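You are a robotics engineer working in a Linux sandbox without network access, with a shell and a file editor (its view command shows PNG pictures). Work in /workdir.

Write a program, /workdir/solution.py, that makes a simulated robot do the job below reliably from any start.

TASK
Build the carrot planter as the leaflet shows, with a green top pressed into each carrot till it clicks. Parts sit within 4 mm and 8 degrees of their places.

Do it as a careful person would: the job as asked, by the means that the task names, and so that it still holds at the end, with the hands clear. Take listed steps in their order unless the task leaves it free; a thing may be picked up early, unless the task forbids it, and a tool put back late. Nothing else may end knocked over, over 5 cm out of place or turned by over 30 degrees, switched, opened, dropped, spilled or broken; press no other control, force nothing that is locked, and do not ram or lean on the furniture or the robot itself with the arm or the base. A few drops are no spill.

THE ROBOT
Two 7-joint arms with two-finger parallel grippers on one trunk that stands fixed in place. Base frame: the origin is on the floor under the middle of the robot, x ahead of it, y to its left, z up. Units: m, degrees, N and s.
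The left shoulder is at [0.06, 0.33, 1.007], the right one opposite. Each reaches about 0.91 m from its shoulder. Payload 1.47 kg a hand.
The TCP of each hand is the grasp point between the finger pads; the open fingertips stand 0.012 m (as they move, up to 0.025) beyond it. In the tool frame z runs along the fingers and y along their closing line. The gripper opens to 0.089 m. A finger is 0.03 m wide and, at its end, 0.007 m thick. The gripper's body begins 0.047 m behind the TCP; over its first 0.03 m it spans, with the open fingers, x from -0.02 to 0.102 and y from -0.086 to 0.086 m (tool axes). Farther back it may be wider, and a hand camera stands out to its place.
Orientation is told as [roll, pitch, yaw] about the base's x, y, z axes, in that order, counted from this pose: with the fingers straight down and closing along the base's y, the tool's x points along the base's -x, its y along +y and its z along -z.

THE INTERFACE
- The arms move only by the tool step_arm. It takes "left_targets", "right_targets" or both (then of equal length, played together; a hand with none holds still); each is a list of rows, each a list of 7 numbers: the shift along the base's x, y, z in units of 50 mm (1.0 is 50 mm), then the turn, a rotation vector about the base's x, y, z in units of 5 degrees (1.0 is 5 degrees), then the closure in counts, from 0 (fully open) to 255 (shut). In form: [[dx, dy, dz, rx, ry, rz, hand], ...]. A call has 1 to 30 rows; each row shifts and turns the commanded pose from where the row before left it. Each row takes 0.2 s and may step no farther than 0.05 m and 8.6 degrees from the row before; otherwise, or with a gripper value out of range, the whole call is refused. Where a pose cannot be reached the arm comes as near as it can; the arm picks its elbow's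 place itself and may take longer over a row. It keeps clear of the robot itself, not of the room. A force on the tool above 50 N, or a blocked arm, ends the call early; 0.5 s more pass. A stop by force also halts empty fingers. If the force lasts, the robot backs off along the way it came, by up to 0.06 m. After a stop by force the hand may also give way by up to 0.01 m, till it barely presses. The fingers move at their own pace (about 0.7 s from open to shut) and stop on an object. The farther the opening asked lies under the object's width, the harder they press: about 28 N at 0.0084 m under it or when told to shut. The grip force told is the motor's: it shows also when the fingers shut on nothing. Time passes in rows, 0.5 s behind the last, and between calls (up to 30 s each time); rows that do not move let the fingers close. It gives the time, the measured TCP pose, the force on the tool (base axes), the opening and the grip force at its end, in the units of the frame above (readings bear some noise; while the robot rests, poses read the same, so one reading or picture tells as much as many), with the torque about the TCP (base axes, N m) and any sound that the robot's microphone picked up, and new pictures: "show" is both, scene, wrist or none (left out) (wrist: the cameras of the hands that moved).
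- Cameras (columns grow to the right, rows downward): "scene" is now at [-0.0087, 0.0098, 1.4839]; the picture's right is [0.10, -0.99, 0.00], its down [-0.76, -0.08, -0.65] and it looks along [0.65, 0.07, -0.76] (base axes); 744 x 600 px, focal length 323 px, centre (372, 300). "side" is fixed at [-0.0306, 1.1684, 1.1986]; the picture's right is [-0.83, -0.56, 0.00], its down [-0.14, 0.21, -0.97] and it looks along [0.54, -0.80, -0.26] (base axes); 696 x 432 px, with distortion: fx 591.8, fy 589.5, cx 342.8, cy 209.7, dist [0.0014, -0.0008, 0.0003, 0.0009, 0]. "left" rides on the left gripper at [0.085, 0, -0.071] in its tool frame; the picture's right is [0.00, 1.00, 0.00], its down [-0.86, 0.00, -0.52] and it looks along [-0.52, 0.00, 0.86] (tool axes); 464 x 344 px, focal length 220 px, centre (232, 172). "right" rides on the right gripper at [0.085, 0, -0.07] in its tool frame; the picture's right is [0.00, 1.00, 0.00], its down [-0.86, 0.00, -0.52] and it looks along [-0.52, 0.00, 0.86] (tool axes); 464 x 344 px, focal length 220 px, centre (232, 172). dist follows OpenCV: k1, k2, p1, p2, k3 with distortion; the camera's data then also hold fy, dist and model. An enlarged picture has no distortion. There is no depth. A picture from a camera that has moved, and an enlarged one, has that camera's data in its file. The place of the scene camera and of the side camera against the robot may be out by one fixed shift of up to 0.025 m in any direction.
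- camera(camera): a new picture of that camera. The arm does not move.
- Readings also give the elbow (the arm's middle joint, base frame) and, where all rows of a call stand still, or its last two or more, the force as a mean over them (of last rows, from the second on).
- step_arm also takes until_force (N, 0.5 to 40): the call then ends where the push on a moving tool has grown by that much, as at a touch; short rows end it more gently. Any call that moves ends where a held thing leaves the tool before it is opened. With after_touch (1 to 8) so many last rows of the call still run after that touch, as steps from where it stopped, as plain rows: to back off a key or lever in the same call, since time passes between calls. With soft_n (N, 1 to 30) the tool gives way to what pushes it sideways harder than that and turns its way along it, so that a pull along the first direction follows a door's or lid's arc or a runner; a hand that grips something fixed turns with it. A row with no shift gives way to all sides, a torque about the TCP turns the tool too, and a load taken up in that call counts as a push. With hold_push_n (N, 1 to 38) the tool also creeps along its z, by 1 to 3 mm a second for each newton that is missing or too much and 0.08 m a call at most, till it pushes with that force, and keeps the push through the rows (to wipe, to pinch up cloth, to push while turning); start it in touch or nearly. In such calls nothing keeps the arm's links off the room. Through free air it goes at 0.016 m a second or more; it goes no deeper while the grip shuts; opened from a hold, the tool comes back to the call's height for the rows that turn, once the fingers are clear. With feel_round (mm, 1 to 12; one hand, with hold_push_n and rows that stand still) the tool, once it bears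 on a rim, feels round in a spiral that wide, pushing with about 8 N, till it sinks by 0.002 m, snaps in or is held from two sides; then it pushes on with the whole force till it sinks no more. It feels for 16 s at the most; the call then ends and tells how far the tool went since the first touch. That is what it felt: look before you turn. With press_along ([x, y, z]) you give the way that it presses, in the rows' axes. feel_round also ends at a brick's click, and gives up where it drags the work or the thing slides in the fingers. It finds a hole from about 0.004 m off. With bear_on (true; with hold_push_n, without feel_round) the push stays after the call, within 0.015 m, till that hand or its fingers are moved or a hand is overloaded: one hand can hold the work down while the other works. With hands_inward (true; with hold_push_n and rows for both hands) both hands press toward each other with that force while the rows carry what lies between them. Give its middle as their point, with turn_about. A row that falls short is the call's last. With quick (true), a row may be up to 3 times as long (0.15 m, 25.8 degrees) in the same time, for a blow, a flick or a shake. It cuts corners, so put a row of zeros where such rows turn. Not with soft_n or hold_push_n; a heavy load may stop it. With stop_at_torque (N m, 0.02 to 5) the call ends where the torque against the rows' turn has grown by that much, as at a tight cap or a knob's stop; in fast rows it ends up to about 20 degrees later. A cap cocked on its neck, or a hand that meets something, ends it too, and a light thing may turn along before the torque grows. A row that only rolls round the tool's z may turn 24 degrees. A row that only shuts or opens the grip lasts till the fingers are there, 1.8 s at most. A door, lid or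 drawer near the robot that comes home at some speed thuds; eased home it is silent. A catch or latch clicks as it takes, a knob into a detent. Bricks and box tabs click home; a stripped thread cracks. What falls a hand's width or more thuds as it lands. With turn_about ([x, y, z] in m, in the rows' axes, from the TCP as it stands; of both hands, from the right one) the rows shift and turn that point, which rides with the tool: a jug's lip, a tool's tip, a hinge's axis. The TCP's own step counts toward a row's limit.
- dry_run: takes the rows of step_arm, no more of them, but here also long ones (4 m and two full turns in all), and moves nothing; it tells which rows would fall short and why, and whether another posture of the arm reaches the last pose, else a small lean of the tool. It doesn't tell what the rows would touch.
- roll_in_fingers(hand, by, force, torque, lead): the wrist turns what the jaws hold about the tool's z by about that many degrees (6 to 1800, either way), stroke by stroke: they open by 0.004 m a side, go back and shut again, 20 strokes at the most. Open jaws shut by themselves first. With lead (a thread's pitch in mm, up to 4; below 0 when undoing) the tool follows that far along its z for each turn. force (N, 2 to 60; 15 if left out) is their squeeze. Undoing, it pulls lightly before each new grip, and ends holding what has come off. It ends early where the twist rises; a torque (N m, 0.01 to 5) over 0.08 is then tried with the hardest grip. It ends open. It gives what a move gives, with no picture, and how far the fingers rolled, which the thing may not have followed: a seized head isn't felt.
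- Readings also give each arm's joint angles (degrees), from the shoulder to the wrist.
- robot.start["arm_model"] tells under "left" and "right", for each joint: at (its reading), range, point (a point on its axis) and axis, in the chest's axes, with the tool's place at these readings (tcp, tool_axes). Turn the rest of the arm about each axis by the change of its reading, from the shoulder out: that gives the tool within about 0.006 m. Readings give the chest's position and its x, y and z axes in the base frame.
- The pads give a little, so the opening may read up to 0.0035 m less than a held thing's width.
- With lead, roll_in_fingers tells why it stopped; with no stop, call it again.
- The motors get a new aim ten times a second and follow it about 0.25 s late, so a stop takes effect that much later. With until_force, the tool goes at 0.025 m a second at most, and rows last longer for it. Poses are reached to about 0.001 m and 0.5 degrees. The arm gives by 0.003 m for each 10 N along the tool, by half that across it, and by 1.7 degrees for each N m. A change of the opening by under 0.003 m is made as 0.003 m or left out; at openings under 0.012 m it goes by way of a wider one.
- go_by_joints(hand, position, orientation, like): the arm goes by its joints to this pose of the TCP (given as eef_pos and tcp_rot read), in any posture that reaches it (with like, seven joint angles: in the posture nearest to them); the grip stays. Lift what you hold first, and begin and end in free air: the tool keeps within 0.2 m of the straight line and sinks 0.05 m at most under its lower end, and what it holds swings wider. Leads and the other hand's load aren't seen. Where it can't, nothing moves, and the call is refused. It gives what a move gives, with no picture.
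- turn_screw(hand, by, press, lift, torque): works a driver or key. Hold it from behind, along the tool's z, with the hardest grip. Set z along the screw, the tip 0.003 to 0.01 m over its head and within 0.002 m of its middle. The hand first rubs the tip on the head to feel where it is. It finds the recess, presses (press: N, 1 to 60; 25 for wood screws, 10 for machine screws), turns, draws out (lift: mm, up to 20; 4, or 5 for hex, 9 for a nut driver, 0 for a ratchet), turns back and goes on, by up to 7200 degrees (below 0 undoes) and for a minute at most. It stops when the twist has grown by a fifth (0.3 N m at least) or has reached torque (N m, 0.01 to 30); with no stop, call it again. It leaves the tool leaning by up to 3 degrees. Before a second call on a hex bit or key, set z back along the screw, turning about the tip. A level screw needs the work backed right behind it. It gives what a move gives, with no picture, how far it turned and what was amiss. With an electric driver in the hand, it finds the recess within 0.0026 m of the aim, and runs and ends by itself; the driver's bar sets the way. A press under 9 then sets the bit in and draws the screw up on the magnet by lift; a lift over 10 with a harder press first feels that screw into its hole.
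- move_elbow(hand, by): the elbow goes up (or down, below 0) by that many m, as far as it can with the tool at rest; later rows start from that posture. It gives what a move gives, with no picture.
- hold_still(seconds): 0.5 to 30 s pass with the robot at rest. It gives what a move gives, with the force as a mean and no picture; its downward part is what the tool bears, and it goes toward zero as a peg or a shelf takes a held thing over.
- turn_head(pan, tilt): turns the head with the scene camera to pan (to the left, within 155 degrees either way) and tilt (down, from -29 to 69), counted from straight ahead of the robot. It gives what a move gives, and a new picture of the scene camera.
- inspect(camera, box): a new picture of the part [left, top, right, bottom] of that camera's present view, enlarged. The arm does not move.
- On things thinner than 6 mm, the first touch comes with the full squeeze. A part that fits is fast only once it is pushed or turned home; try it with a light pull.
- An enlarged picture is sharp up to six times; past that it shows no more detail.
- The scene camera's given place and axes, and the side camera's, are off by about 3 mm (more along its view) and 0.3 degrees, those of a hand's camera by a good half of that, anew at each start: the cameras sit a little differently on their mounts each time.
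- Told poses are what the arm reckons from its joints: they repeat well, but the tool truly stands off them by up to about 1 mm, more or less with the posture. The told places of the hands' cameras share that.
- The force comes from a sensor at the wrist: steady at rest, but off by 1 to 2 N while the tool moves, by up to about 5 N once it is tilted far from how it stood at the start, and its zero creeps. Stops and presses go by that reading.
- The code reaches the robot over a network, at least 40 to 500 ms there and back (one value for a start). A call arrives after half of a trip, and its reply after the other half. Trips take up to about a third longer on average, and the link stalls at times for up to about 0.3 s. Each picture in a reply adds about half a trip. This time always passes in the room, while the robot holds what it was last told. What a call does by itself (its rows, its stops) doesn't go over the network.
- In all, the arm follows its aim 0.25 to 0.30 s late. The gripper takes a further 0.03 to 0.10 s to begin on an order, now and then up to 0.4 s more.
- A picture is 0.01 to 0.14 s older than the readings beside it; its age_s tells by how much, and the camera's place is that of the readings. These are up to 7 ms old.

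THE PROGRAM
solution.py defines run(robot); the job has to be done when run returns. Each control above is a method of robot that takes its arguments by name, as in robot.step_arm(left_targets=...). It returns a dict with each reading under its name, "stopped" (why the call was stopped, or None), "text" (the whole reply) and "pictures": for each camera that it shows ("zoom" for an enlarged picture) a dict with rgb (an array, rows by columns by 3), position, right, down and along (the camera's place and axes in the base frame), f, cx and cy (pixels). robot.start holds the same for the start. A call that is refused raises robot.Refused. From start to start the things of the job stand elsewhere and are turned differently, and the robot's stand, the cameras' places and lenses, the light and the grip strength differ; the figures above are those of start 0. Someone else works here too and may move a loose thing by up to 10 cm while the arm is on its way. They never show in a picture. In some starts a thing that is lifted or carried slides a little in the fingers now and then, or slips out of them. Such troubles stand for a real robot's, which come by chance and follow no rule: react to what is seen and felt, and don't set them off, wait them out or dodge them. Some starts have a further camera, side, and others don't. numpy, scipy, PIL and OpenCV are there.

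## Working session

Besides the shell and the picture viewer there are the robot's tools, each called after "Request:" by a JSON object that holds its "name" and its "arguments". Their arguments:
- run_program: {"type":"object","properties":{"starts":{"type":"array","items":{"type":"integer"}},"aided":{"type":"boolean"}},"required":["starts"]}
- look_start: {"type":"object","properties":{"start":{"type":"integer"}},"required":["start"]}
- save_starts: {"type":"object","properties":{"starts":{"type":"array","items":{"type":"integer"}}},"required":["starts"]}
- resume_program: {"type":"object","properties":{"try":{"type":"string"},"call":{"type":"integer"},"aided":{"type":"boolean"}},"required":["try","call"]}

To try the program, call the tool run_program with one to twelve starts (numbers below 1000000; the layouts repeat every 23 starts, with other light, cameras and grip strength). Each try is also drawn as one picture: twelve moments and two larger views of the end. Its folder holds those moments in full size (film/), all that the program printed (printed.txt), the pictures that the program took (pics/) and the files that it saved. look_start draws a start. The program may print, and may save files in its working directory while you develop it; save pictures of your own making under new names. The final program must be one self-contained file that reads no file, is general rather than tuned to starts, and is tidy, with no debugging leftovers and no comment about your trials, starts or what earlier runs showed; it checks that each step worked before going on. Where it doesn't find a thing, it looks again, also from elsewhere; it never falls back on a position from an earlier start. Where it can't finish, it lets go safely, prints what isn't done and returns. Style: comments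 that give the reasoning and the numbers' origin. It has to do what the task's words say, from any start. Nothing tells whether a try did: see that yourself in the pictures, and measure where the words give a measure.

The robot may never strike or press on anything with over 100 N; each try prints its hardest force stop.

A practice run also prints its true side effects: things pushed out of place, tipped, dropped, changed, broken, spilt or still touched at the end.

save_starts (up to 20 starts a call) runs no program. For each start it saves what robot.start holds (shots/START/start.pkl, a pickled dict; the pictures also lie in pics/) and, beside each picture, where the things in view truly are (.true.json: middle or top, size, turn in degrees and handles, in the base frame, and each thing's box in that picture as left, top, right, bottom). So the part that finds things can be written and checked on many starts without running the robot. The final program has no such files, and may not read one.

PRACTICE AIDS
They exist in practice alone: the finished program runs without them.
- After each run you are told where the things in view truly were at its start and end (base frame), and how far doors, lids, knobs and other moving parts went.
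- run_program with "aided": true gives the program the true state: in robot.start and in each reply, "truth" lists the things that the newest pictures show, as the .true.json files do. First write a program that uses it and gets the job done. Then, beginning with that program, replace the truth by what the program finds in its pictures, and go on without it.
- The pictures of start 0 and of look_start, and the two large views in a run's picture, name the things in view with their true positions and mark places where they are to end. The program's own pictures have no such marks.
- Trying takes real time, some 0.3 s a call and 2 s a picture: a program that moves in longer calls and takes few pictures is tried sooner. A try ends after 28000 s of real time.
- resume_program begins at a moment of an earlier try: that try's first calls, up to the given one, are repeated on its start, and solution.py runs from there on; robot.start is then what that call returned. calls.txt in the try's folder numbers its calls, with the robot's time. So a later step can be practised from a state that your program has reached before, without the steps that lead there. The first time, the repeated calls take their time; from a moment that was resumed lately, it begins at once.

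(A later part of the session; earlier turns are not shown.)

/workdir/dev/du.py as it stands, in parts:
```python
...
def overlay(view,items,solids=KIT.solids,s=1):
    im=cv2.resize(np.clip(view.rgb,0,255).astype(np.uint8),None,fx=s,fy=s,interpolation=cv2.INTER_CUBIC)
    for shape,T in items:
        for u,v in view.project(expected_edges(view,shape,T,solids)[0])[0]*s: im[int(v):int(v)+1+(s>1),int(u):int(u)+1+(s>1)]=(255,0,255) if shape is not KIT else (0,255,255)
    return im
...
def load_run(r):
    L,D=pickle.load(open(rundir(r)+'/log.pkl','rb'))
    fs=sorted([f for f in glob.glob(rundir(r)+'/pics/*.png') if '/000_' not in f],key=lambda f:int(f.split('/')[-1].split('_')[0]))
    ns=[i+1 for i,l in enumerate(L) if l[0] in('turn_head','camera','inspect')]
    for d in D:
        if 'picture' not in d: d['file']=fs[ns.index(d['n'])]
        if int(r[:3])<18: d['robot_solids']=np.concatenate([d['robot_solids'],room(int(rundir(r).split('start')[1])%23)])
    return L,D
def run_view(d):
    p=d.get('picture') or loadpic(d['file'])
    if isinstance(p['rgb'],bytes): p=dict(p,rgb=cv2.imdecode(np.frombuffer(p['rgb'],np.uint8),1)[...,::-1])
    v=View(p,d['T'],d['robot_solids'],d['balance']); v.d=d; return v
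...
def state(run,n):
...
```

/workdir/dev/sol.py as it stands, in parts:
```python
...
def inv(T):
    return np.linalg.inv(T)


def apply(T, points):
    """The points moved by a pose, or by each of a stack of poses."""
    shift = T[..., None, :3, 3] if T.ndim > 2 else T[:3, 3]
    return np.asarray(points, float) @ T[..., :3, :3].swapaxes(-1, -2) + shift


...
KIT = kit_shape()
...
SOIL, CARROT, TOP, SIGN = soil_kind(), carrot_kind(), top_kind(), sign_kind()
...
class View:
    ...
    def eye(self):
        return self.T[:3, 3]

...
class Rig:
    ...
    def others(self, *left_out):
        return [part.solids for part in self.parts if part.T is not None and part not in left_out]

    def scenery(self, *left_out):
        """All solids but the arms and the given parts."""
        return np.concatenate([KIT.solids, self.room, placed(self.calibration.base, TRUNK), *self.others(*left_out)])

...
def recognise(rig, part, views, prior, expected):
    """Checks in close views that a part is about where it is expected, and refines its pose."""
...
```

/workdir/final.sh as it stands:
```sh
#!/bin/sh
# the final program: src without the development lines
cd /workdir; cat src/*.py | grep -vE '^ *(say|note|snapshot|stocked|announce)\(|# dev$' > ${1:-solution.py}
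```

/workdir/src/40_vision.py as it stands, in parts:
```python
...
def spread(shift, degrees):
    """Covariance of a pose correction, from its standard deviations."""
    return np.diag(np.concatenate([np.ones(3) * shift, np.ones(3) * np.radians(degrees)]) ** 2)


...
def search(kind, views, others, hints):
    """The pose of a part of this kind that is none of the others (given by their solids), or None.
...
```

```bash
cd /workdir && awk '/^[0-9]+ sign/{p=1} p' runs/033_start78/printed.txt | cut -c1-150 | awk 'NR<16 || (NR>36 && NR<56)'; cd dev; python calls.py 033_start79 63 67 | cut -c1-420
```

```text
775 sign [-181. -500.   -2.] r w72 d2.0 o0 tilt 9>80 az0 slide 0 cost 14.0 1225.9
  [781] seen 2v 51/89 sign [-165.1 -561.9   -2.7] tilt 89.9 share 0.64 moved [-0.2 -0.4  0.2] [-0.9  1.7  0. ] err [-1.18  0.57 -0.72] 90
  [784] short by [ 0.4  0.2 -0. ] [-1.4  0.1 -0.1] [0. 0. 0.]
  [785] gripped 72.1 72 [-1.8  0.4  2.5]
  [786] lifted 72.1
  [796] in hand 2v 1 sign [   1.1 -146.8   68.5] tilt 0.6 share 0.95 moved [-1.1 -0.5  0. ] [ 0.   0.7 -1.1] err [0.27 0.32 0.  ] 0
  [799] in hand 2v 1 sign [  -1.7 -146.2   44.4] tilt 1.0 share 0.89 moved [-1.9  1.1  1.6] [0.1 1.1 0. ] err [-0.99  1.5   0.83] 1
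  [801] ENTER False [0. 0.] 1.87 0.7
  [802] adapted 0.0
  [805] in hand 2v 1 sign [   0.9 -146.6   42.9] tilt 0.2 share 0.93 moved [ 0.1  0.  -0.1] [-0.1 -0.2  0. ] err [-0.72  1.95  1.34] 2
  [808] ENTER False [0. 0.] 1.74 0.7
  [812] in hand 2v 1 sign [   1.3 -147.3   43.3] tilt 0.4 share 0.95 moved [ 0.7 -0.3  0. ] [-0.  -0.2  0. ] err [-0.6   1.29  0.74] 2
  [815] ENTER False [0. 0.] 1.86 0.9
  [819] in hand 2v 1 sign [  -0.4 -147.5   42.8] tilt 0.5 share 0.93 moved [-0.7  0.3  0.2] [ 0.   0.3 -0.1] err [-1.35  1.21  1.33] 1
  [820] ENTER False [0. 0.] 2.13 1.2
  [888] ENTER False [-1.6 -0.9] 1.84 0.8
  [892] in hand 2v 1 sign [   0.1 -149.5   42.7] tilt 0.2 share 0.89 moved [-0.4  0.4 -0.1] [-0.   0.1 -0.1] err [-1.48  1.32  1.22] 2
  [895] ENTER False [-0.  -1.8] 1.93 0.8
  [899] in hand 2v 1 sign [   2.7 -149.4   42.9] tilt 0.3 share 0.89 moved [ 0.7 -0.6  0.1] [-0.  -0.2  0.1] err [-1.11  1.2   1.35] 2
  [901] ENTER False [ 1.6 -0.9] 1.97 0.2
Setback: the sign doesn't go in
  [941] stock sign [-180. -501.   -0.] [-179. -502.   -4.]
941 sign [-179. -502.   -4.] r w72 d2.0 o0 tilt 8>80 az0 slide 0 cost 16.6 1410.4
  [945] seen 2v 51/89 sign [-163.8 -563.8   -3.4] tilt 89.6 share 0.65 moved [-0.7 -0.3  2.9] [-1.7  0.1 -0.3] err [-0.24  0.7  -0.75] 90
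  [948] short by [ 0.1 -0.1  0.6] [-1.   0.2 -0.3] [0. 0. 0.]
  [949] gripped 72.1 72 [-1.5  0.3  0.1]
  [950] lifted 72.1
  [961] in hand 2v 1 sign [  -1.2 -146.2   68.9] tilt 1.4 share 0.94 moved [-2.1  0.6  0.5] [ 0.1  1.4 -0.5] err [-0.16  0.89 -0.33] 0
  [964] in hand 2v 1 sign [  -1.4 -146.5   43.9] tilt 1.1 share 0.93 moved [-1.2  0.3  1. ] [-0.   0.8 -0.1] err [-0.69  1.11  0.69] 1
  [968] ENTER False [0. 0.] 0.91 0.7
  [969] adapted 0.0
  [972] in hand 2v 1 sign [   0.6 -146.5   43.2] tilt 0.7 share 0.91 moved [0.7 0.  0.1] [-0.1 -0.5  0.2] err [-0.61  1.33  0.97] 2
  [976] ENTER True [0. 0.] -3.74 -0.3
  [978] down 1.56 0.0 [-1.1  2.1 -1.7]
63 step l t119.6 at [ 26.6 20.1 128.8] n12 ask [ 0. 0. -6.7] [-0. -0. 0.] got [-0.6 0.4 -7.2] [0. 0. 0.] until=2.5 F[ 0. 0. -0.1] o5.9
64 step l t124.4 at [26.5 20. 71.9] n20 ask [ -0.1 -0.1 -57.5] [-0. -0.3 0. ] got [ -0.1 -0.1 -56.9] [-0. -0.4 -0. ] until=4 F[ 0. 0. -0.5] o5.9
65 step l t126.2 at [26.8 19.8 71.5] n9 ask [ 0. 0. -7.] [0. 0. 0.] got [ 0.3 -0.2 -0.4] [-0.1 -0.1 -0. ] until=4 F[ 0.1 -0. 0.3] o5.9 STOP
66 step l t128.3 at [27.1 19.5 71.4] n9 ask [ 0. 0. -6.7] [0. 0. 0.] got [ 0.3 -0.3 -0.1] [0. 0. 0.] until=8 F[ 0.1 -0. 0.4] o5.9 STOP
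67 step l t131.9 at [ 26.7 20.3 136. ] n14 ask [-0. -0. 65.5] [ 0. 0. -0.] got [-0.4 0.8 64.6] [ 0.1 -0. 0. ] F[-0.2 0.1 -0.3] o5.9
```

```bash
cd /workdir/dev && grep -n "^def " du.py util.py | cut -c1-140; python - <<'EOF'
import pickle
L,V=pickle.load(open('/workdir/runs/033_start79/log.pkl','rb'))
for n in (64,65,66): print(n, L[n-1][2]['stopped'], L[n-1][2]['left_moment'], [ (t['name'],t['centre']) for t in (L[n-1][2].get('truth') or []) if 'long' in t['name']][:1])
L,V=pickle.load(open('/workdir/runs/033_start78/log.pkl','rb'))
print([(v['n'],v['camera'],v['T'][:3,3].round()) for v in V if 794<v['n']<813])
import cv2, numpy as np
ims=[cv2.imdecode(np.frombuffer(v['picture']['rgb'],np.uint8),1) for v in V if v['n'] in (811,812)]
cv2.imwrite('/tmp/m.png',np.hstack([cv2.resize(i,(500,380)) for i in ims]))
EOF
```

```text
du.py:5:def robot_solids(B,r):
du.py:11:def start_views(s):
du.py:18:def overlay(view,items,solids=KIT.solids,s=1):
du.py:23:def cal_views():
du.py:35:def rundir(r): return sorted(glob.glob(f'/workdir/runs/{r}' if '_' in r else f'/workdir/runs/{r}_*'))[0]
du.py:36:def room(s): return np.concatenate([ROOM,placed(pickle.load(open('/workdir/dev/leaflets2.pkl','rb'))[s],LEAFLET.solids)])
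du.py:37:def load_run(r):
du.py:45:def run_view(d):
du.py:49:def label(im,t):
du.py:51:def small(v,items=(),w=464):
du.py:54:def state(run,n):
util.py:5:def loadpic(path):
util.py:11:def proj(p,X):
util.py:14:def ray(p,uv):
util.py:17:def onz(p,uv,z):
util.py:19:def truth(s):
util.py:24:def kit_of(things):
util.py:31:def ortho(p,K,z,xr,yr,mm):
util.py:36:def montage(ims,cols,path,scale=1):
util.py:42:def tri(obs):
util.py:48:def gridded(im,xr,yr,mm,step):
util.py:55:def calpics():
util.py:63:def orthom(ps,*a):
64 None [0.0, 0.0, 0.0] [('long side panel', [0.623, 0.097, 0.791])]
65 stopped in row 5 (left hand): the force on the tool changed by as much as was asked; the commanded pose now lies on the row's line, as far along as the tool got [-0.03, -0.01, -0.01] [('long side panel', [0.623, 0.097, 0.791])]
66 stopped in row 7 (left hand): the force on the tool changed by as much as was asked; the commanded pose now lies on the row's line, as far along as the tool got [-0.03, 0.0, -0.01] [('long side panel', [0.623, 0.097, 0.791])]
[(795, 'left', array([-189.,  -12.,  162.])), (796, 'right', array([-104., -146.,  104.])), (798, 'left', array([-188.,  -11.,  163.])), (799, 'right', array([-104., -147.,   79.])), (804, 'left', array([-188.,  -11.,  163.])), (805, 'right', array([-103., -148.,   76.])), (811, 'left', array([-188.,  -11.,  163.])), (812, 'right', array([-103., -148.,   76.]))]
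```

View /tmp/m.png

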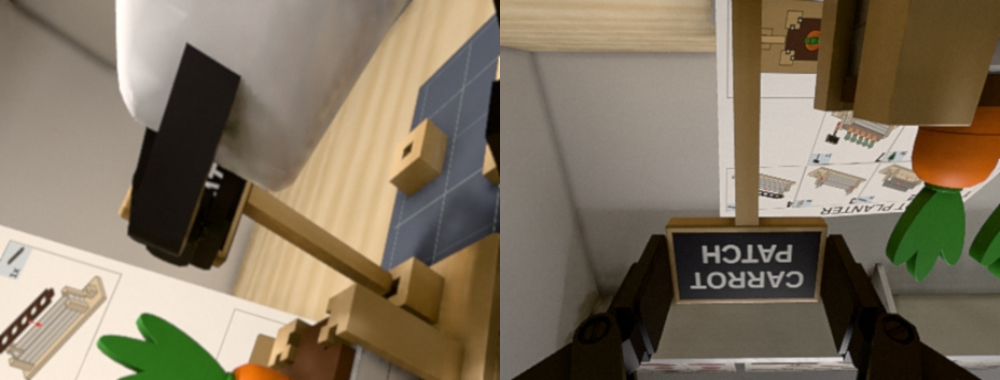

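```bash
cd /workdir/dev && sed -n 18,22p du.py; sed -n 37,70p du.py; sed -n '/^class View/,/^def find_mat/p' ../src/40_vision.py | head -230
```

```text
def overlay(view,items,solids=KIT.solids,s=1):
    im=cv2.resize(np.clip(view.rgb,0,255).astype(np.uint8),None,fx=s,fy=s,interpolation=cv2.INTER_CUBIC)
    for shape,T in items:
        for u,v in view.project(expected_edges(view,shape,T,solids)[0])[0]*s: im[int(v):int(v)+1+(s>1),int(u):int(u)+1+(s>1)]=(255,0,255) if shape is not KIT else (0,255,255)
    return im
def load_run(r):
    L,D=pickle.load(open(rundir(r)+'/log.pkl','rb'))
    fs=sorted([f for f in glob.glob(rundir(r)+'/pics/*.png') if '/000_' not in f],key=lambda f:int(f.split('/')[-1].split('_')[0]))
    ns=[i+1 for i,l in enumerate(L) if l[0] in('turn_head','camera','inspect')]
    for d in D:
        if 'picture' not in d: d['file']=fs[ns.index(d['n'])]
        if int(r[:3])<18: d['robot_solids']=np.concatenate([d['robot_solids'],room(int(rundir(r).split('start')[1])%23)])
    return L,D
def run_view(d):
    p=d.get('picture') or loadpic(d['file'])
    if isinstance(p['rgb'],bytes): p=dict(p,rgb=cv2.imdecode(np.frombuffer(p['rgb'],np.uint8),1)[...,::-1])
    v=View(p,d['T'],d['robot_solids'],d['balance']); v.d=d; return v
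def label(im,t):
    im=np.ascontiguousarray(im); cv2.putText(im,str(t),(4,16),0,0.55,(255,0,0),2); return im
def small(v,items=(),w=464):
    return label(cv2.resize(overlay(v,items),(w,w*3//4),interpolation=cv2.INTER_AREA),v.d['n'])
import types
def state(run,n):
    S=pickle.load(open(rundir(run)+'/states.pkl','rb'));s=S[n];parts=[]
    for d in s['parts']:
        parts.append(Part(KINDS[d['kind']],None));vars(parts[-1]).update(dict(d,kind=KINDS[d['kind']],tries=[]))
    for p in parts:
        if p.place is not None: p.place=min(PLACES[p.kind],key=lambda T:difference(T,p.place)[0])
    L=pickle.load(open(rundir(run)+'/log.pkl','rb'))[0]
    r=[l[2] for l in L[:n] if 'left_eef_pos' in l[2]] or [l[2] for l in L[::-1] if 'left_eef_pos' in l[2]]
    rig=Rig(types.SimpleNamespace(start=dict(r[-1],pictures=S['lenses'])),parts)
    rig.room=s['room'] if int(run[:3])>27 else room(int(rundir(run).split('start')[1])%23);vars(rig.calibration).update(s['cal']);rig.held={h:(parts[i],seat) for h,(i,seat) in s['held'].items()}
    return rig
class View:
    """A picture with its camera's pose (x right, y down, z ahead) and the solids of room and robot."""

    def __init__(self, picture, T, cover, balance=1.0):
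        self.rgb = cv2.GaussianBlur(np.asarray(picture["rgb"] * balance, np.float32), (0, 0), 0.8) + 1
        self.f, self.centre = picture["f"], np.array([picture["cx"], picture["cy"]])
        self.size = np.array(self.rgb.shape[1::-1])
        self.T, self.cover = T, cover

    @property
    def eye(self):
        return self.T[:3, 3]

    def project(self, points):
        """Pixels of the points, and how many pixels a millimetre makes at each."""
        local = (points - self.eye) @ self.T[:3, :3]
        scale = self.f / np.maximum(local[..., 2], 1.0)
        return self.centre + local[..., :2] * scale[..., None], scale

    def sparse(self):
        """Every other pixel: colours, rays, and how far each gets to room or robot, table, mat and wood."""
        pixels = grid(*[np.arange(1, size, 2) for size in self.size])
        rays = unit((pixels.reshape(-1, 2) - self.centre) / self.f @ self.T[:3, :2].T + self.T[:3, 2])
        groups = [self.cover] + np.split(KIT.solids, [1, 2])
        return self.sample(pixels), rays, [first_hit(self.eye, rays, group) for group in groups]

    def holds(self, pixels):
        return np.all((pixels > 4) & (pixels < self.size - 4), -1)

    def shows(self, points, solids):
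        return self.holds(self.project(points)[0]) & ~hidden(points, self.eye, np.concatenate([solids, self.cover]))

    def sample(self, grid):
        """Colours at a grid of pixel places, red first. Pixel centres lie at the halves."""
        colours = cv2.remap(self.rgb, (grid - 0.5).astype(np.float32), None, cv2.INTER_LINEAR,
                            borderMode=cv2.BORDER_REPLICATE)
        return np.moveaxis(colours, -1, 0)


def outlines(view, shape, T):
    """For each convex piece, the corners on its outline and their pixels."""
    for piece in shape.pieces:
        points = apply(T, piece)
        pixels = view.project(points)[0]
        order = cv2.convexHull(pixels.astype(np.float32), returnPoints=False)[:, 0]
        yield points[order], pixels[order]


def expected_edges(view, shape, T, solids):
    """Points where the view should show an edge of the shape, the edges' normals, and which are outline."""
    marks = shape.marks @ T[:3, :3].T
    marks[:, 0] += T[:3, 3]
    marks = marks[np.sum(unit(view.eye - marks[:, 0]) * marks[:, 2], 1) > 0.2]
    points, tangents = [marks[:, 0]], [marks[:, 1]]
    loops = list(outlines(view, shape, T))
    for loop, pixels in loops:
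        lengths = np.linalg.norm(np.roll(pixels, -1, 0) - pixels, axis=1) + 1e-9
        ends = np.cumsum(lengths)
        arc = np.arange(2, ends[-1], max(4, 1.2 * view.project(loop)[1].mean(), ends[-1] / 240))
        i = np.searchsorted(ends, arc)
        sides = (np.roll(loop, -1, 0) - loop)[i]
        along = loop[i] + sides * (1 - (ends[i] - arc) / lengths[i])[:, None]
        outer, spots = np.ones(len(i), bool), view.project(along)[0]
        for _, other in loops:
            if other is not pixels:
                normals = unit((np.roll(other, -1, 0) - other)[:, ::-1] * (1, -1))
                outer &= (spots @ normals.T - np.sum(other * normals, 1)).max(1) > 1.5
        points.append(along[outer])
        tangents.append(unit(sides[outer]))
    points, tangents = np.vstack(points), np.vstack(tangents)
    seen = np.flatnonzero(view.shows(points, solids))
    seen = seen[::len(seen) // 700 + 1]
    direction = view.project(points[seen] + 0.1 * tangents[seen])[0] - view.project(points[seen])[0]
    return points[seen], unit(direction[:, ::-1] * (1, -1)), seen >= len(marks)


def found_edges(view, pixels, normals, reach, colour, coloured):
    """The strongest colour steps across each expected edge: their offsets in pixels and strengths (0 to 1).

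    `coloured` tells, from 0 to 1, how far a step has to lead out of the given colour in order to count.
    """
    offsets = np.arange(-reach - 4, reach + 4.1, 0.5)
    grid = pixels[:, None] + offsets[:, None] * normals[:, None]
    sideways = (normals[:, ::-1] * (1, -1))[:, None]
    profile = sum(view.sample(grid + k * sideways) for k in (-1.5, 0, 1.5)) / 3
    step = np.linalg.norm(np.roll(profile, -2, 2) - np.roll(profile, 2, 2), axis=0)
    grain = 3 + 1.5 * np.percentile(step, 30)
    before, after = np.roll(step, 1, 1), np.roll(step, -1, 1)
    strength = ((step >= before) & (step > after)) * np.maximum(0, 1 - grain / (step + 1e-6))
    if np.any(coloured):
        member = colour(*profile)
        inside = np.maximum(np.roll(member, 4, 1), np.roll(member, 8, 1))
        outside = np.minimum(np.roll(member, -4, 1), np.roll(member, -8, 1))
        strength *= 1 - coloured[:, None] * (1 - ramp(inside - outside, 0, 0.6))
    strength[:, np.abs(offsets) > reach] = 0
    exact = offsets + 0.25 * (before - after) / np.minimum(before - 2 * step + after, -1e-3)
    best = np.argsort(-strength, 1)[:, :int(3 + reach / 8)]
    return np.take_along_axis(exact, best, 1), np.take_along_axis(strength, best, 1)


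def fit(shape, T, views, solids, prior, pivot=None, doubt=None, rounds=3):
    """Moves a shape from T until its edges lie on those in the views.

    `prior` is the covariance of the correction about `pivot`, and `doubt` how widely to search, if that is
    less. Since a neighbouring edge is easily taken for the right one, many first guesses are followed and
    the one that explains the most edges wins. Returns the pose, its covariance, and the share of the
    expected edges that were found.
    """
    pivot = apply(T, shape.middle) if pivot is None else pivot
    doubt = prior if doubt is None else doubt
    stiffness, total, share, covariance = inv(prior), np.zeros(6), 0.0, prior
    # Orange and green stand out against everything; white is also the leaflet's colour.
    trust = {CARROT: 1.0, TOP: 1.0, SIDE_PANEL: 0.4, END_PANEL: 0.4}.get(shape, 0.0)
    for _ in range(rounds):
        slopes, offsets, strengths, noise = [], [], [], []
        for view in views:
            points, normals, outline = expected_edges(view, shape, T, solids)
            if len(points) < 6:
                continue
            pixels, scale = view.project(points)
            depthwise = -np.sum(normals * (pixels - view.centre), 1) / view.f
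            shift = scale[:, None] * np.column_stack([normals, depthwise]) @ view.T[:3, :3].T
            slope = np.hstack([shift, np.cross(points - pivot, shift)])
            reach = int(np.clip(4 + 3 * np.sqrt(np.sum(slope @ doubt * slope, 1)).mean(), 5, 72))
            offset, strength = found_edges(view, pixels, normals, reach, trust and shape.colours[0], trust * outline)
            padding = ((0, 0), (0, 12 - offset.shape[1]))
            slopes.append(slope)
            offsets.append(np.pad(offset, padding))
            strengths.append(np.pad(strength, padding))
            noise.append(np.hypot(0.7, 0.2 * scale))
        if not slopes:
            return T, covariance, 0.0
        slope, offset, strength, noise = map(np.concatenate, (slopes, offsets, strengths, noise))
        used = max(1, np.count_nonzero(strength.any(0)))
        offset, strength = offset[:, :used], strength[:, :used]
        play = np.sqrt(np.sum(slope @ doubt * slope, 1))
        count = int(np.clip(8 * np.mean(play / noise), 4, 80))
        steps = np.random.default_rng(0).normal(size=(count, 6)) @ np.linalg.cholesky(doubt).T
        steps[0] = 0
        for narrowing in (0.7, 0.5, 0.35, 0.25, 0.15, 0.08, 0.03, 0, 0):
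            width = np.hypot(narrowing * play, noise)
            miss = offset - (steps @ slope.T)[..., None]
            match = strength / (1 + (miss / width[:, None]) ** 2 / 3) ** 2
            nearest = match.argmax(2)[..., None]
            miss, match = (np.take_along_axis(a, nearest, 2)[..., 0] for a in (miss, match))
            # Neighbouring points err together, so each counts for a third of a measurement.
            weight = match / width ** 2 / 3
            normal = (slope.T * weight[:, None]) @ slope + stiffness
            pull = (weight * miss) @ slope - (total + steps) @ stiffness
            steps += np.linalg.solve(normal, pull[..., None])[..., 0]
        best = np.argmax(match.sum(1) - 0.5 * np.sum((total + steps) @ stiffness * (total + steps), 1))
        T = pose(pivot) @ nudge(steps[best]) @ pose(-pivot) @ T
        pivot, total = pivot + steps[best, :3], total + steps[best]
        covariance, share = inv(normal[best]), np.mean(match[best] > 0.2)
        doubt = doubt / (25 if share > 0.6 else 3) + covariance
    return T, covariance, share


class Calibration:
    """Where the robot stands in the kit's frame and how its cameras sit, as one Kalman filter.

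    The starting errors are the stated ones: up to 25 mm for the scene camera, about 2 mm for the hands'.
    """

    def __init__(self):
        # Only the mat's height is taken as known; the kit is searched for all around this point.
        self.base = inv(pose((650, 60, 748)))
        self.mounts = {camera: np.eye(4) for camera in CAMERAS}
        sizes = [spread((200, 200, 3), (0.03, 0.03, 20)), spread(12, 0.4), spread(2, 0.2), spread(2, 0.2)]
        self.covariance = np.diag(np.concatenate([np.diag(size) for size in sizes]))
        self.wood = {camera: WOOD[None] for camera in CAMERAS}

    def balance(self, camera):
        """The gains that give the kit's wood its usual colour, leaving out what was overexposed."""
        seen = self.wood[camera]
        return WOOD / np.median(seen[seen[:, 0] <= max(250, np.percentile(seen[:, 0], 15))], 0)

    def learn_colour(self, camera, view, solids):
        spots = np.vstack([RANDOM.uniform((x - a, y - b, z), (x + a, y + b, z), (int(a * b / 30), 3))
                           for x, y, a, b, z in BLOCKS])
        colours, before = view.sample(view.project(spots)[0][None])[:, 0].T, self.balance(camera)
        self.wood[camera] = np.vstack([self.wood[camera], colours[view.shows(spots, solids)] / before])
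        view.rgb *= self.balance(camera) / before

    def camera_pose(self, camera, picture):
        told = pose(1000 * np.array(picture["position"]), axes(picture["along"], picture["right"]))
        return self.base @ told @ self.mounts[camera]

    def register(self, camera, view, solids, learn=False, doubt=None):
        """Corrects the view's pose by the kit's edges in it and returns the share of them that was found.

        With `learn` the filter takes the correction in.
        """
        effect = np.zeros((6, 24))
        effect[:, :6] = np.eye(6)
        effect[:3, 3:6] = np.cross(np.eye(3), view.eye).T
        i = 6 + 6 * CAMERAS.index(camera)
        effect[:, i:i + 6] = np.kron(np.eye(2), view.T[:3, :3])
        # An arm stands off its told pose by up to 1 mm, differently in each posture.
        prior = effect @ self.covariance @ effect.T + (spread(0.3, 0.03) if camera == "scene" else spread(0.5, 0.08))
        seen, covariance, share = fit(KIT, np.eye(4), [view], solids, prior, view.eye, doubt, 4 if learn else 2)
        if share > 0.5:
            corrected = inv(seen) @ view.T
            change = np.concatenate([corrected[:3, 3] - view.eye, Rotation.from_matrix(seen[:3, :3].T).as_rotvec()])
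            view.T = corrected
            if learn:
                self.learn_colour(camera, view, solids)
                gain = self.covariance @ effect.T @ inv(prior)
                self.covariance = self.covariance - gain @ (prior - covariance) @ gain.T
                steps = (gain @ change).reshape(4, 6)
                self.base = nudge(steps[0]) @ self.base
                for name, step in zip(CAMERAS, steps[1:]):
                    self.mounts[name] = self.mounts[name] @ nudge(step)
        return share


def grid(xs, ys):
    return np.stack(np.meshgrid(xs, ys), -1)


def find_mat(view):
```

```bash
cd /workdir/dev && cat > c59.py <<'EOF'
from du import *
L,D=load_run('033_start78')
rig=state('033_start78',796); sign=rig.parts[-1]
ims=[]
for a,b,c in ((795,796,798),(811,812,818)):
    vs=[run_view(d) for d in D if d['n'] in (a,b)]
    nxt=[d for d in D if d['n']==c][0]
    seat=inv(nxt['tools']['right'])@nxt['parts'][-1][1]
    T=vs[0].d['tools']['right']@seat
    print(a, T[:3,3].round(1), 'in tool', (inv(vs[0].d['tools']['right'])@T)[:3,:].round(3).tolist())
    ims+=[cv2.resize(overlay(v,[(SIGN,T),(KIT,np.eye(4))],rig.scenery(sign)),(600,445),interpolation=cv2.INTER_AREA) for v in vs]
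cv2.imwrite('/tmp/m.png',np.vstack([np.hstack(ims[:2]),np.hstack(ims[2:])])[...,::-1])
for n in (796,799,805,812,819): print(n,[ (apply(rig.calibration.base,1000*np.array(t['centre'])).round(1),{k:v for k,v in t.items() if k in('tilt','turn','yaw')}) for t in L[n-1][2]['truth'] if t['name']=='garden sign'])
EOF
python c59.py
```

```text
795 [   1.1 -146.8   68.5] in tool [[-0.162, -0.005, -0.987, 104.238], [-0.016, 1.0, -0.002, -0.164], [0.987, 0.016, -0.162, 34.52]]
811 [   1.3 -147.3   43.3] in tool [[-0.149, -0.004, -0.989, 102.971], [-0.015, 1.0, -0.002, 0.629], [0.989, 0.014, -0.149, 33.2]]
796 [(array([   1.4, -147.6,  132. ]), {'yaw': -97.0, 'tilt': 0})]
799 [(array([   0.4, -147.7,  107. ]), {'yaw': -96.0, 'tilt': 1})]
805 [(array([   1.5, -148.6,  105. ]), {'yaw': -96.0, 'tilt': 2})]
812 [(array([   1.5, -148.6,  106. ]), {'yaw': -96.0, 'tilt': 2})]
819 [(array([   1.5, -148.6,  105. ]), {'yaw': -96.0, 'tilt': 1})]
```

View /tmp/m.png

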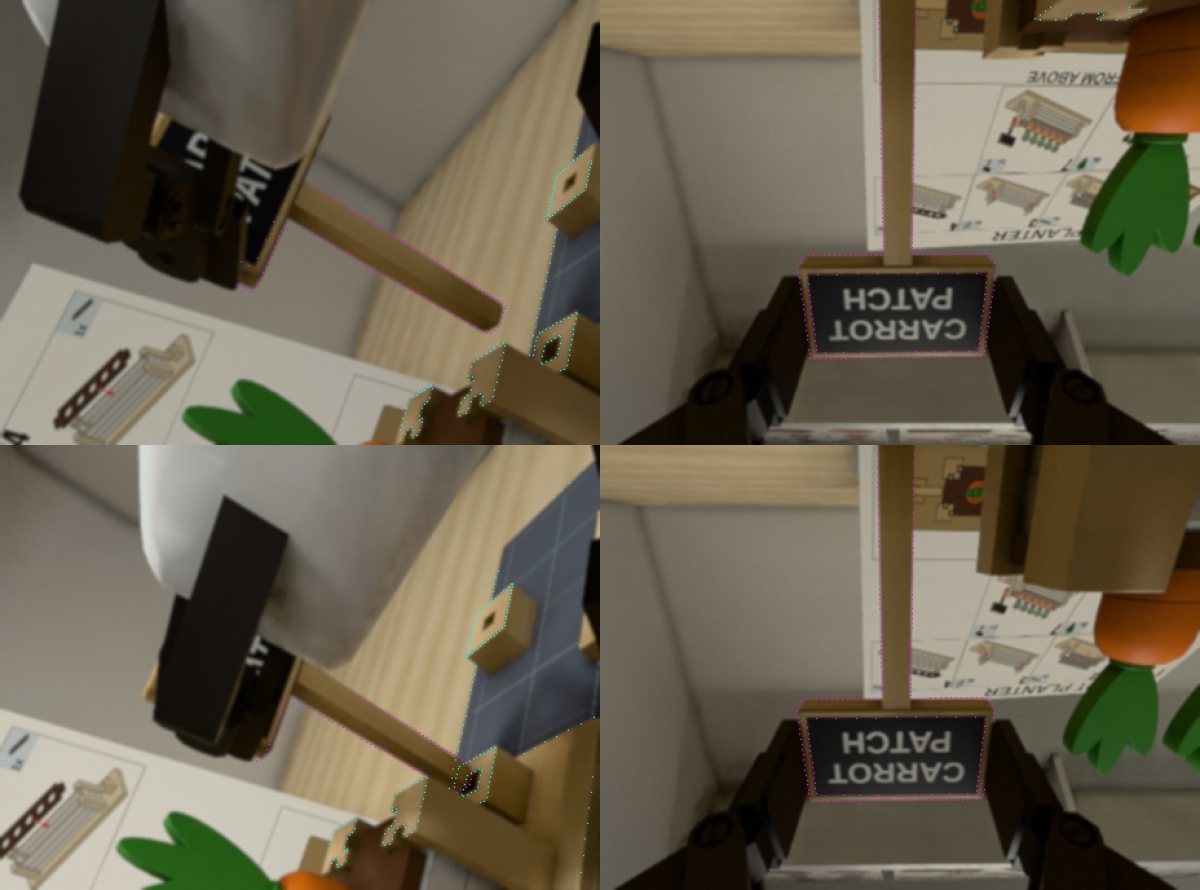

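```bash
cd /workdir/dev && sed -n '1,12p;/^def find_mat/,$p' ../src/40_vision.py; cat > c60.py <<'EOF'
from du import *
import traceback, sol
rig=state('033_start78',796); sign=rig.parts[-1]
sol.note=lambda *a:None; sol.say=lambda *a:None
for name,f in (('recognise',lambda:recognise(rig,sign,[],spread(2,2),sign.T)),('search',lambda:search(SIGN,[],rig.others(sign),[sign.T])),('search top',lambda:search(TOP,[],rig.others(sign),[]))):
    try: print(name,f())
    except Exception: print(name,traceback.format_exc()[-300:])
EOF
python c60.py
```

```text
# ----------------------------------------------------------------------------------------------------------
# Seeing: shapes are laid over the edges in the pictures
# ----------------------------------------------------------------------------------------------------------

def spread(shift, degrees):
    """Covariance of a pose correction, from its standard deviations."""
    return np.diag(np.concatenate([np.ones(3) * shift, np.ones(3) * np.radians(degrees)]) ** 2)


class View:
    """A picture with its camera's pose (x right, y down, z ahead) and the solids of room and robot."""

def find_mat(view):
    """The kit's rough pose, from the pattern that the bluish mat makes among the wood."""
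    plane = np.pad(grid(np.arange(-600, 500, 4.0), np.arange(-900, 900, 4.0)), ((0, 0), (0, 0), (0, 1)))
    r, _, b = view.sample(view.project(plane)[0])
    bluish = np.clip(6 * (b - r) / (b + r + 10) + 0.3, -1, 1)
    bluish *= view.shows(plane.reshape(-1, 3), ROOM[:0]).reshape(bluish.shape)
    window, results = plane[90:-90, 55:-70], []
    for yaw in range(-25, 26):
        local = window.reshape(-1, 3) @ rot(EZ, yaw)
        mat, table = (np.all(np.abs(local[:, :2] - s[:2, 3]) < s[:2, 4], 1) for s in (MAT, TABLE))
        mat[mat] = ~hidden(local[mat], view.eye @ rot(EZ, yaw), KIT.solids)
        pattern = (2.0 * mat - table).reshape(window.shape[:2])
        scores = cv2.matchTemplate(bluish.astype(np.float32), pattern.astype(np.float32), cv2.TM_CCORR_NORMED)
        row, column = np.unravel_index(scores.argmax(), scores.shape)
        results.append((pose(plane[row, column] - window[0, 0], rot(EZ, yaw)), scores.max()))
    return max(results, key=lambda result: result[1])[0]


def find_leaflet(view):
    """The leaflet's pose behind the mat: about where the picture is paler inside its rim than outside."""
    sheets = [apply(LEAN, [(0, y * (210 + out), z) for y, z in ((-1, 200), (-1, 5 - out), (1, 5 - out), (1, 200))])
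              for out in (-5, 5)]
    rims = np.array([np.linspace(sheet[:-1], sheet[1:], 25).reshape(-1, 3) for sheet in sheets])
    spots = np.pad(grid(np.arange(80, 190, 3), np.arange(-150, 150, 3)), ((0, 0), (0, 0), (0, 1))).reshape(-1, 3)
    results = []
    for yaw in range(-15, 16):
        r, _, b = view.sample(view.project(spots[:, None] + TABLE_Z * EZ + rims.reshape(-1, 3) @ rot(EZ, -yaw))[0])
        scores = np.clip(np.subtract(*np.split(b / r, 2, 1)), 0, 0.15).mean(1)
        results.append((pose(spots[scores.argmax()] + TABLE_Z * EZ, rot(EZ, yaw)), scores.max()))
    rough = max(results, key=lambda result: result[1])[0]
    return fit(LEAFLET, rough, [view], KIT.solids, spread((7, 7, 0.01), (0.01, 0.01, 1.5)), rough[:3, 3])[0]


def colour_weight(colour, colours, behind):
    """What each pixel says for (up to 1) or against (down to -1) a thing of some colour.

    `behind` numbers what the pixel would show otherwise: room or robot, table, mat, wood, then other parts.
    The colour counts for nothing before the first of these, nor before whatever mostly has it anyway.
    """
    member, telling = colour(*colours), 1
    usual = np.bincount(behind.ravel(), member.ravel(), 3) / np.maximum(np.bincount(behind.ravel(), None, 3), 1)
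    usual[0] = 1
    if colour is black:
        # Shadows on the mat are black too. The sign's lettering belongs to its face, and from afar makes it grey.
        member, usual[2], telling = cv2.morphologyEx(member, cv2.MORPH_CLOSE, np.ones((5, 5))), 1, wooden(*colours)
    if colour is white:
        # White in deep shade takes on the colour of the wood around it.
        telling = 1 - shade(*colours)
    return member * ramp(usual[behind], 0.6, 0.25) - (1 - member) * telling


class Evidence:
    """What the colours in some views say for or against a kind of part at any pose, given the other parts."""

    def __init__(self, kind, views, others):
        self.kind, self.maps, spots = kind, [], [np.zeros((0, 4))]
        for view in views:
            colours, rays, depths = view.sparse
            depths = np.array(depths + [first_hit(view.eye, rays, solids) for solids in others])
            behind, depth = depths.argmin(0), depths.min(0)
            # The mat's rim is as brown as the table.
            behind = (behind - (behind == 2) * (view.eye[2] + depth * rays[:, 2] < -0.5)).reshape(colours[0].shape)
            weights = np.array([colour_weight(colour, colours, behind) for colour in kind.colours])
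            stress = 1
            if kind in (CARROT, TOP):
                # Where two carrots or tops touch, the rim of their patch tells more than its inside.
                inside = cv2.GaussianBlur(kind.colours[0](*colours), (0, 0), 1.5 * view.f / np.median(depth))
                stress = 1.6 - 1.2 * inside * (weights > 0)
            self.maps.append((view, np.float32([weights, weights * stress]), depth.reshape(behind.shape)))
            for coat, weight in enumerate(weights):
                sure = np.flatnonzero(cv2.erode(weight, np.ones((3, 3))) > 0.3)
                sure = sure[RANDOM.random(len(sure)) < (depth[sure] / view.f) ** 2]
                points = view.eye + rays[sure] * (depth[sure] - RANDOM.exponential(25, len(sure)))[:, None]
                spots.append(np.column_stack([points, np.full(len(sure), coat)]))
        self.spots = np.vstack(spots)

    def votes(self, points, coats, normals=None, rim=False):
        """The evidence at each point, summed over the views that have it in sight, and the most it could be."""
        total, most = np.zeros((2, *points.shape[:-1]))
        for view, weights, depth in self.maps:
            pixels, toward = view.project(points)[0], view.eye - points
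            seen = view.holds(pixels)
            if seen.any():
                distance = np.sqrt(np.einsum("...i,...i", toward, toward))
                column, row = np.moveaxis(np.clip(pixels, 0, view.size - 2).astype(int) // 2, -1, 0)
                seen &= distance < depth[row, column] + 3
                if normals is not None:
                    seen = seen * np.maximum(np.einsum("...i,...i", normals, toward), 0) / distance
                total, most = total + seen * weights[int(rim), coats, row, column], most + seen
        return total, most

    def weigh(self, poses, rim=False):
        """The same for the part at each pose, summed over its surface."""
        points, normals = (rows @ poses[..., :3, :3].swapaxes(-1, -2) for rows in self.kind.skin)
        if white in self.kind.colours:
            # A face that looks down or to the back wall takes on the table's colour.
            normals *= (normals @ (EZ - EX) > 0)[..., None]
        return np.sum(self.votes(points + poses[..., None, :3, 3], self.kind.coats, normals, rim), -1)

    def score(self, poses, leniency):
        """The evidence, less a price for reaching into the table or hovering above it.

        Rough guesses need some `leniency`, or they would lose against those that are out of sight.
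        """
        points = self.kind.points @ poses[..., :3, :3].swapaxes(-1, -2) + poses[..., None, :3, 3]
        lowest = np.min(points[..., 2] - ground(points), -1)
        total, most = self.weigh(poses, True)
        return total + leniency * most - np.where(lowest < 0, -2 * lowest, 0.15 * lowest)

    def distinct(self, poses, scores, count):
        """The best poses, without those whose two ends lie close to a better one's."""
        poses = poses[np.argsort(-scores)[:4 * count]]
        ends = np.hstack([poses[:, :3, 3], poses[:, :3, 3] + poses[:, :3, :3] @ (2 * self.kind.middle)])
        return poses[~np.tril(cdist(ends, ends) < 12, -1).any(1)][:count]

    def guesses(self):
        """A few likely poses: random ones at coloured spots, bettered by ever smaller random steps.

        The spots around them are used up, so that another call looks elsewhere.
        """
        kind, count = self.kind, 2500
        if len(self.spots) < 5:
            return []
        R = rot(EZ, RANDOM.uniform(0, 360, count)) @ RANDOM.choice(kind.rests, count)
        points, coats = self.spots[:, :3], self.spots[:, 3].astype(int)
        odds = 2 ** self.votes(points, coats)[0].clip(max=2)
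        chosen = RANDOM.choice(len(odds), count, p=odds / odds.sum())
        centres = np.array([kind.skin[0][kind.coats == coat].mean(0) for coat in range(len(kind.colours))])
        poses = pose(points[chosen], R) @ pose(-centres[coats[chosen]])
        scores = self.score(poses, 0.8)
        for count, size in zip(np.geomspace(120, 16, 16).astype(int), np.geomspace(9, 1, 16)):
            poses = self.distinct(poses, scores, count)
            steps = RANDOM.normal(size=(len(poses) * 12, 2, 3)) * size * RANDOM.random((len(poses) * 12, 2, 1))
            steps[::12] = 0
            turns = Rotation.from_rotvec(steps[:, 1] * 2 / min(kind.radius, 60)).as_matrix()
            poses = poses[:, None] @ kind.at(kind.middle + steps[:, 0], turns).reshape(-1, 12, 4, 4)
            scores = self.score(poses, 0.09 * size)
            poses, scores = poses[np.arange(len(poses)), scores.argmax(1)], scores.max(1)
        poses = self.distinct(poses, scores, 6)
        self.spots = self.spots[cdist(points, np.vstack([apply(T, centres) for T in poses])).min(1) > 35]
        return poses


def ground(points, margin=0):
    """The height of mat or table under the points, with the mat taken to be wider by a margin."""
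    return np.where(np.all(np.abs(points[..., :2] - MAT[:2, 3]) < MAT[:2, 4] + margin, -1), 0, TABLE_Z)


def bedded(T):
    """The pose near T in which a top lies flat on the ground."""
    flat = TOP.at(apply(T, TOP.middle), spin(2, np.arctan2(T[1, 2], T[0, 2])) @ TOP.rests[0])
    points = apply(flat, TOP.corners)
    return raised(flat, np.max(ground(points) - points[:, 2]))


def search(kind, views, others, hints):
    """The pose of a part of this kind that is none of the others (given by their solids), or None.

    The `hints` are tried first. Both the edges and the colours have to agree; of the sign's two colours only
    one stands out at a time.
    """
    evidence, solids = Evidence(kind, views, others), np.concatenate([KIT.solids, *others])
    results, prior = [], spread((6, 6, 3), 10)
    # On the table's wood only the edges tell on which side of the sign's board the stem is, so both are tried.
    turns = [np.eye(4), pose(212 * EZ, rot(EX, 180))] if kind is SIGN else [np.eye(4)]
    for guesses in itertools.chain([hints], (evidence.guesses() for _ in range(4))):
        for guess in guesses:
            rough, _, share = fit(kind, guess, views, solids, prior, doubt=spread(2, 120 / kind.radius))
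            for turn in turns if share > 0.35 else ():
                T, _, share = fit(kind, rough @ turn, views, solids, prior, doubt=spread(kind.radius / 30, 1))
                total, most = evidence.weigh(T)
                if share > 0.55 and total > max(5 / share, 0.25 * most / len(kind.colours)):
                    results.append((share if kind is SIGN else total * share, share, T))
        if results:
            break
    else:
        return None
    _, share, T = max(results, key=lambda result: result[0])
    if kind is TOP:
        # Its soft outline tells little about a top's slope. If it fits nearly as well lying flat, then it does.
        flat, _, flat_share = fit(kind, bedded(T), views, solids, spread((3, 3, 0.2), (0.3, 0.3, 5)))
        return flat if flat_share > share - 0.085 else T
    return T


recognise False
search None
search top None
```

```bash
cd /workdir && ./final.sh && cmp solution.py dev/final_032.py && echo same; grep -nE "print\(|open\(|pickle|truth|# dev" solution.py
```

```text
same
2105:            print(f"Setback: {setback}")
2126:        print(f"Stopped: {setback}")
2129:    print("Not done: " + ", ".join(undone) if undone else "The planter is built.")
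```

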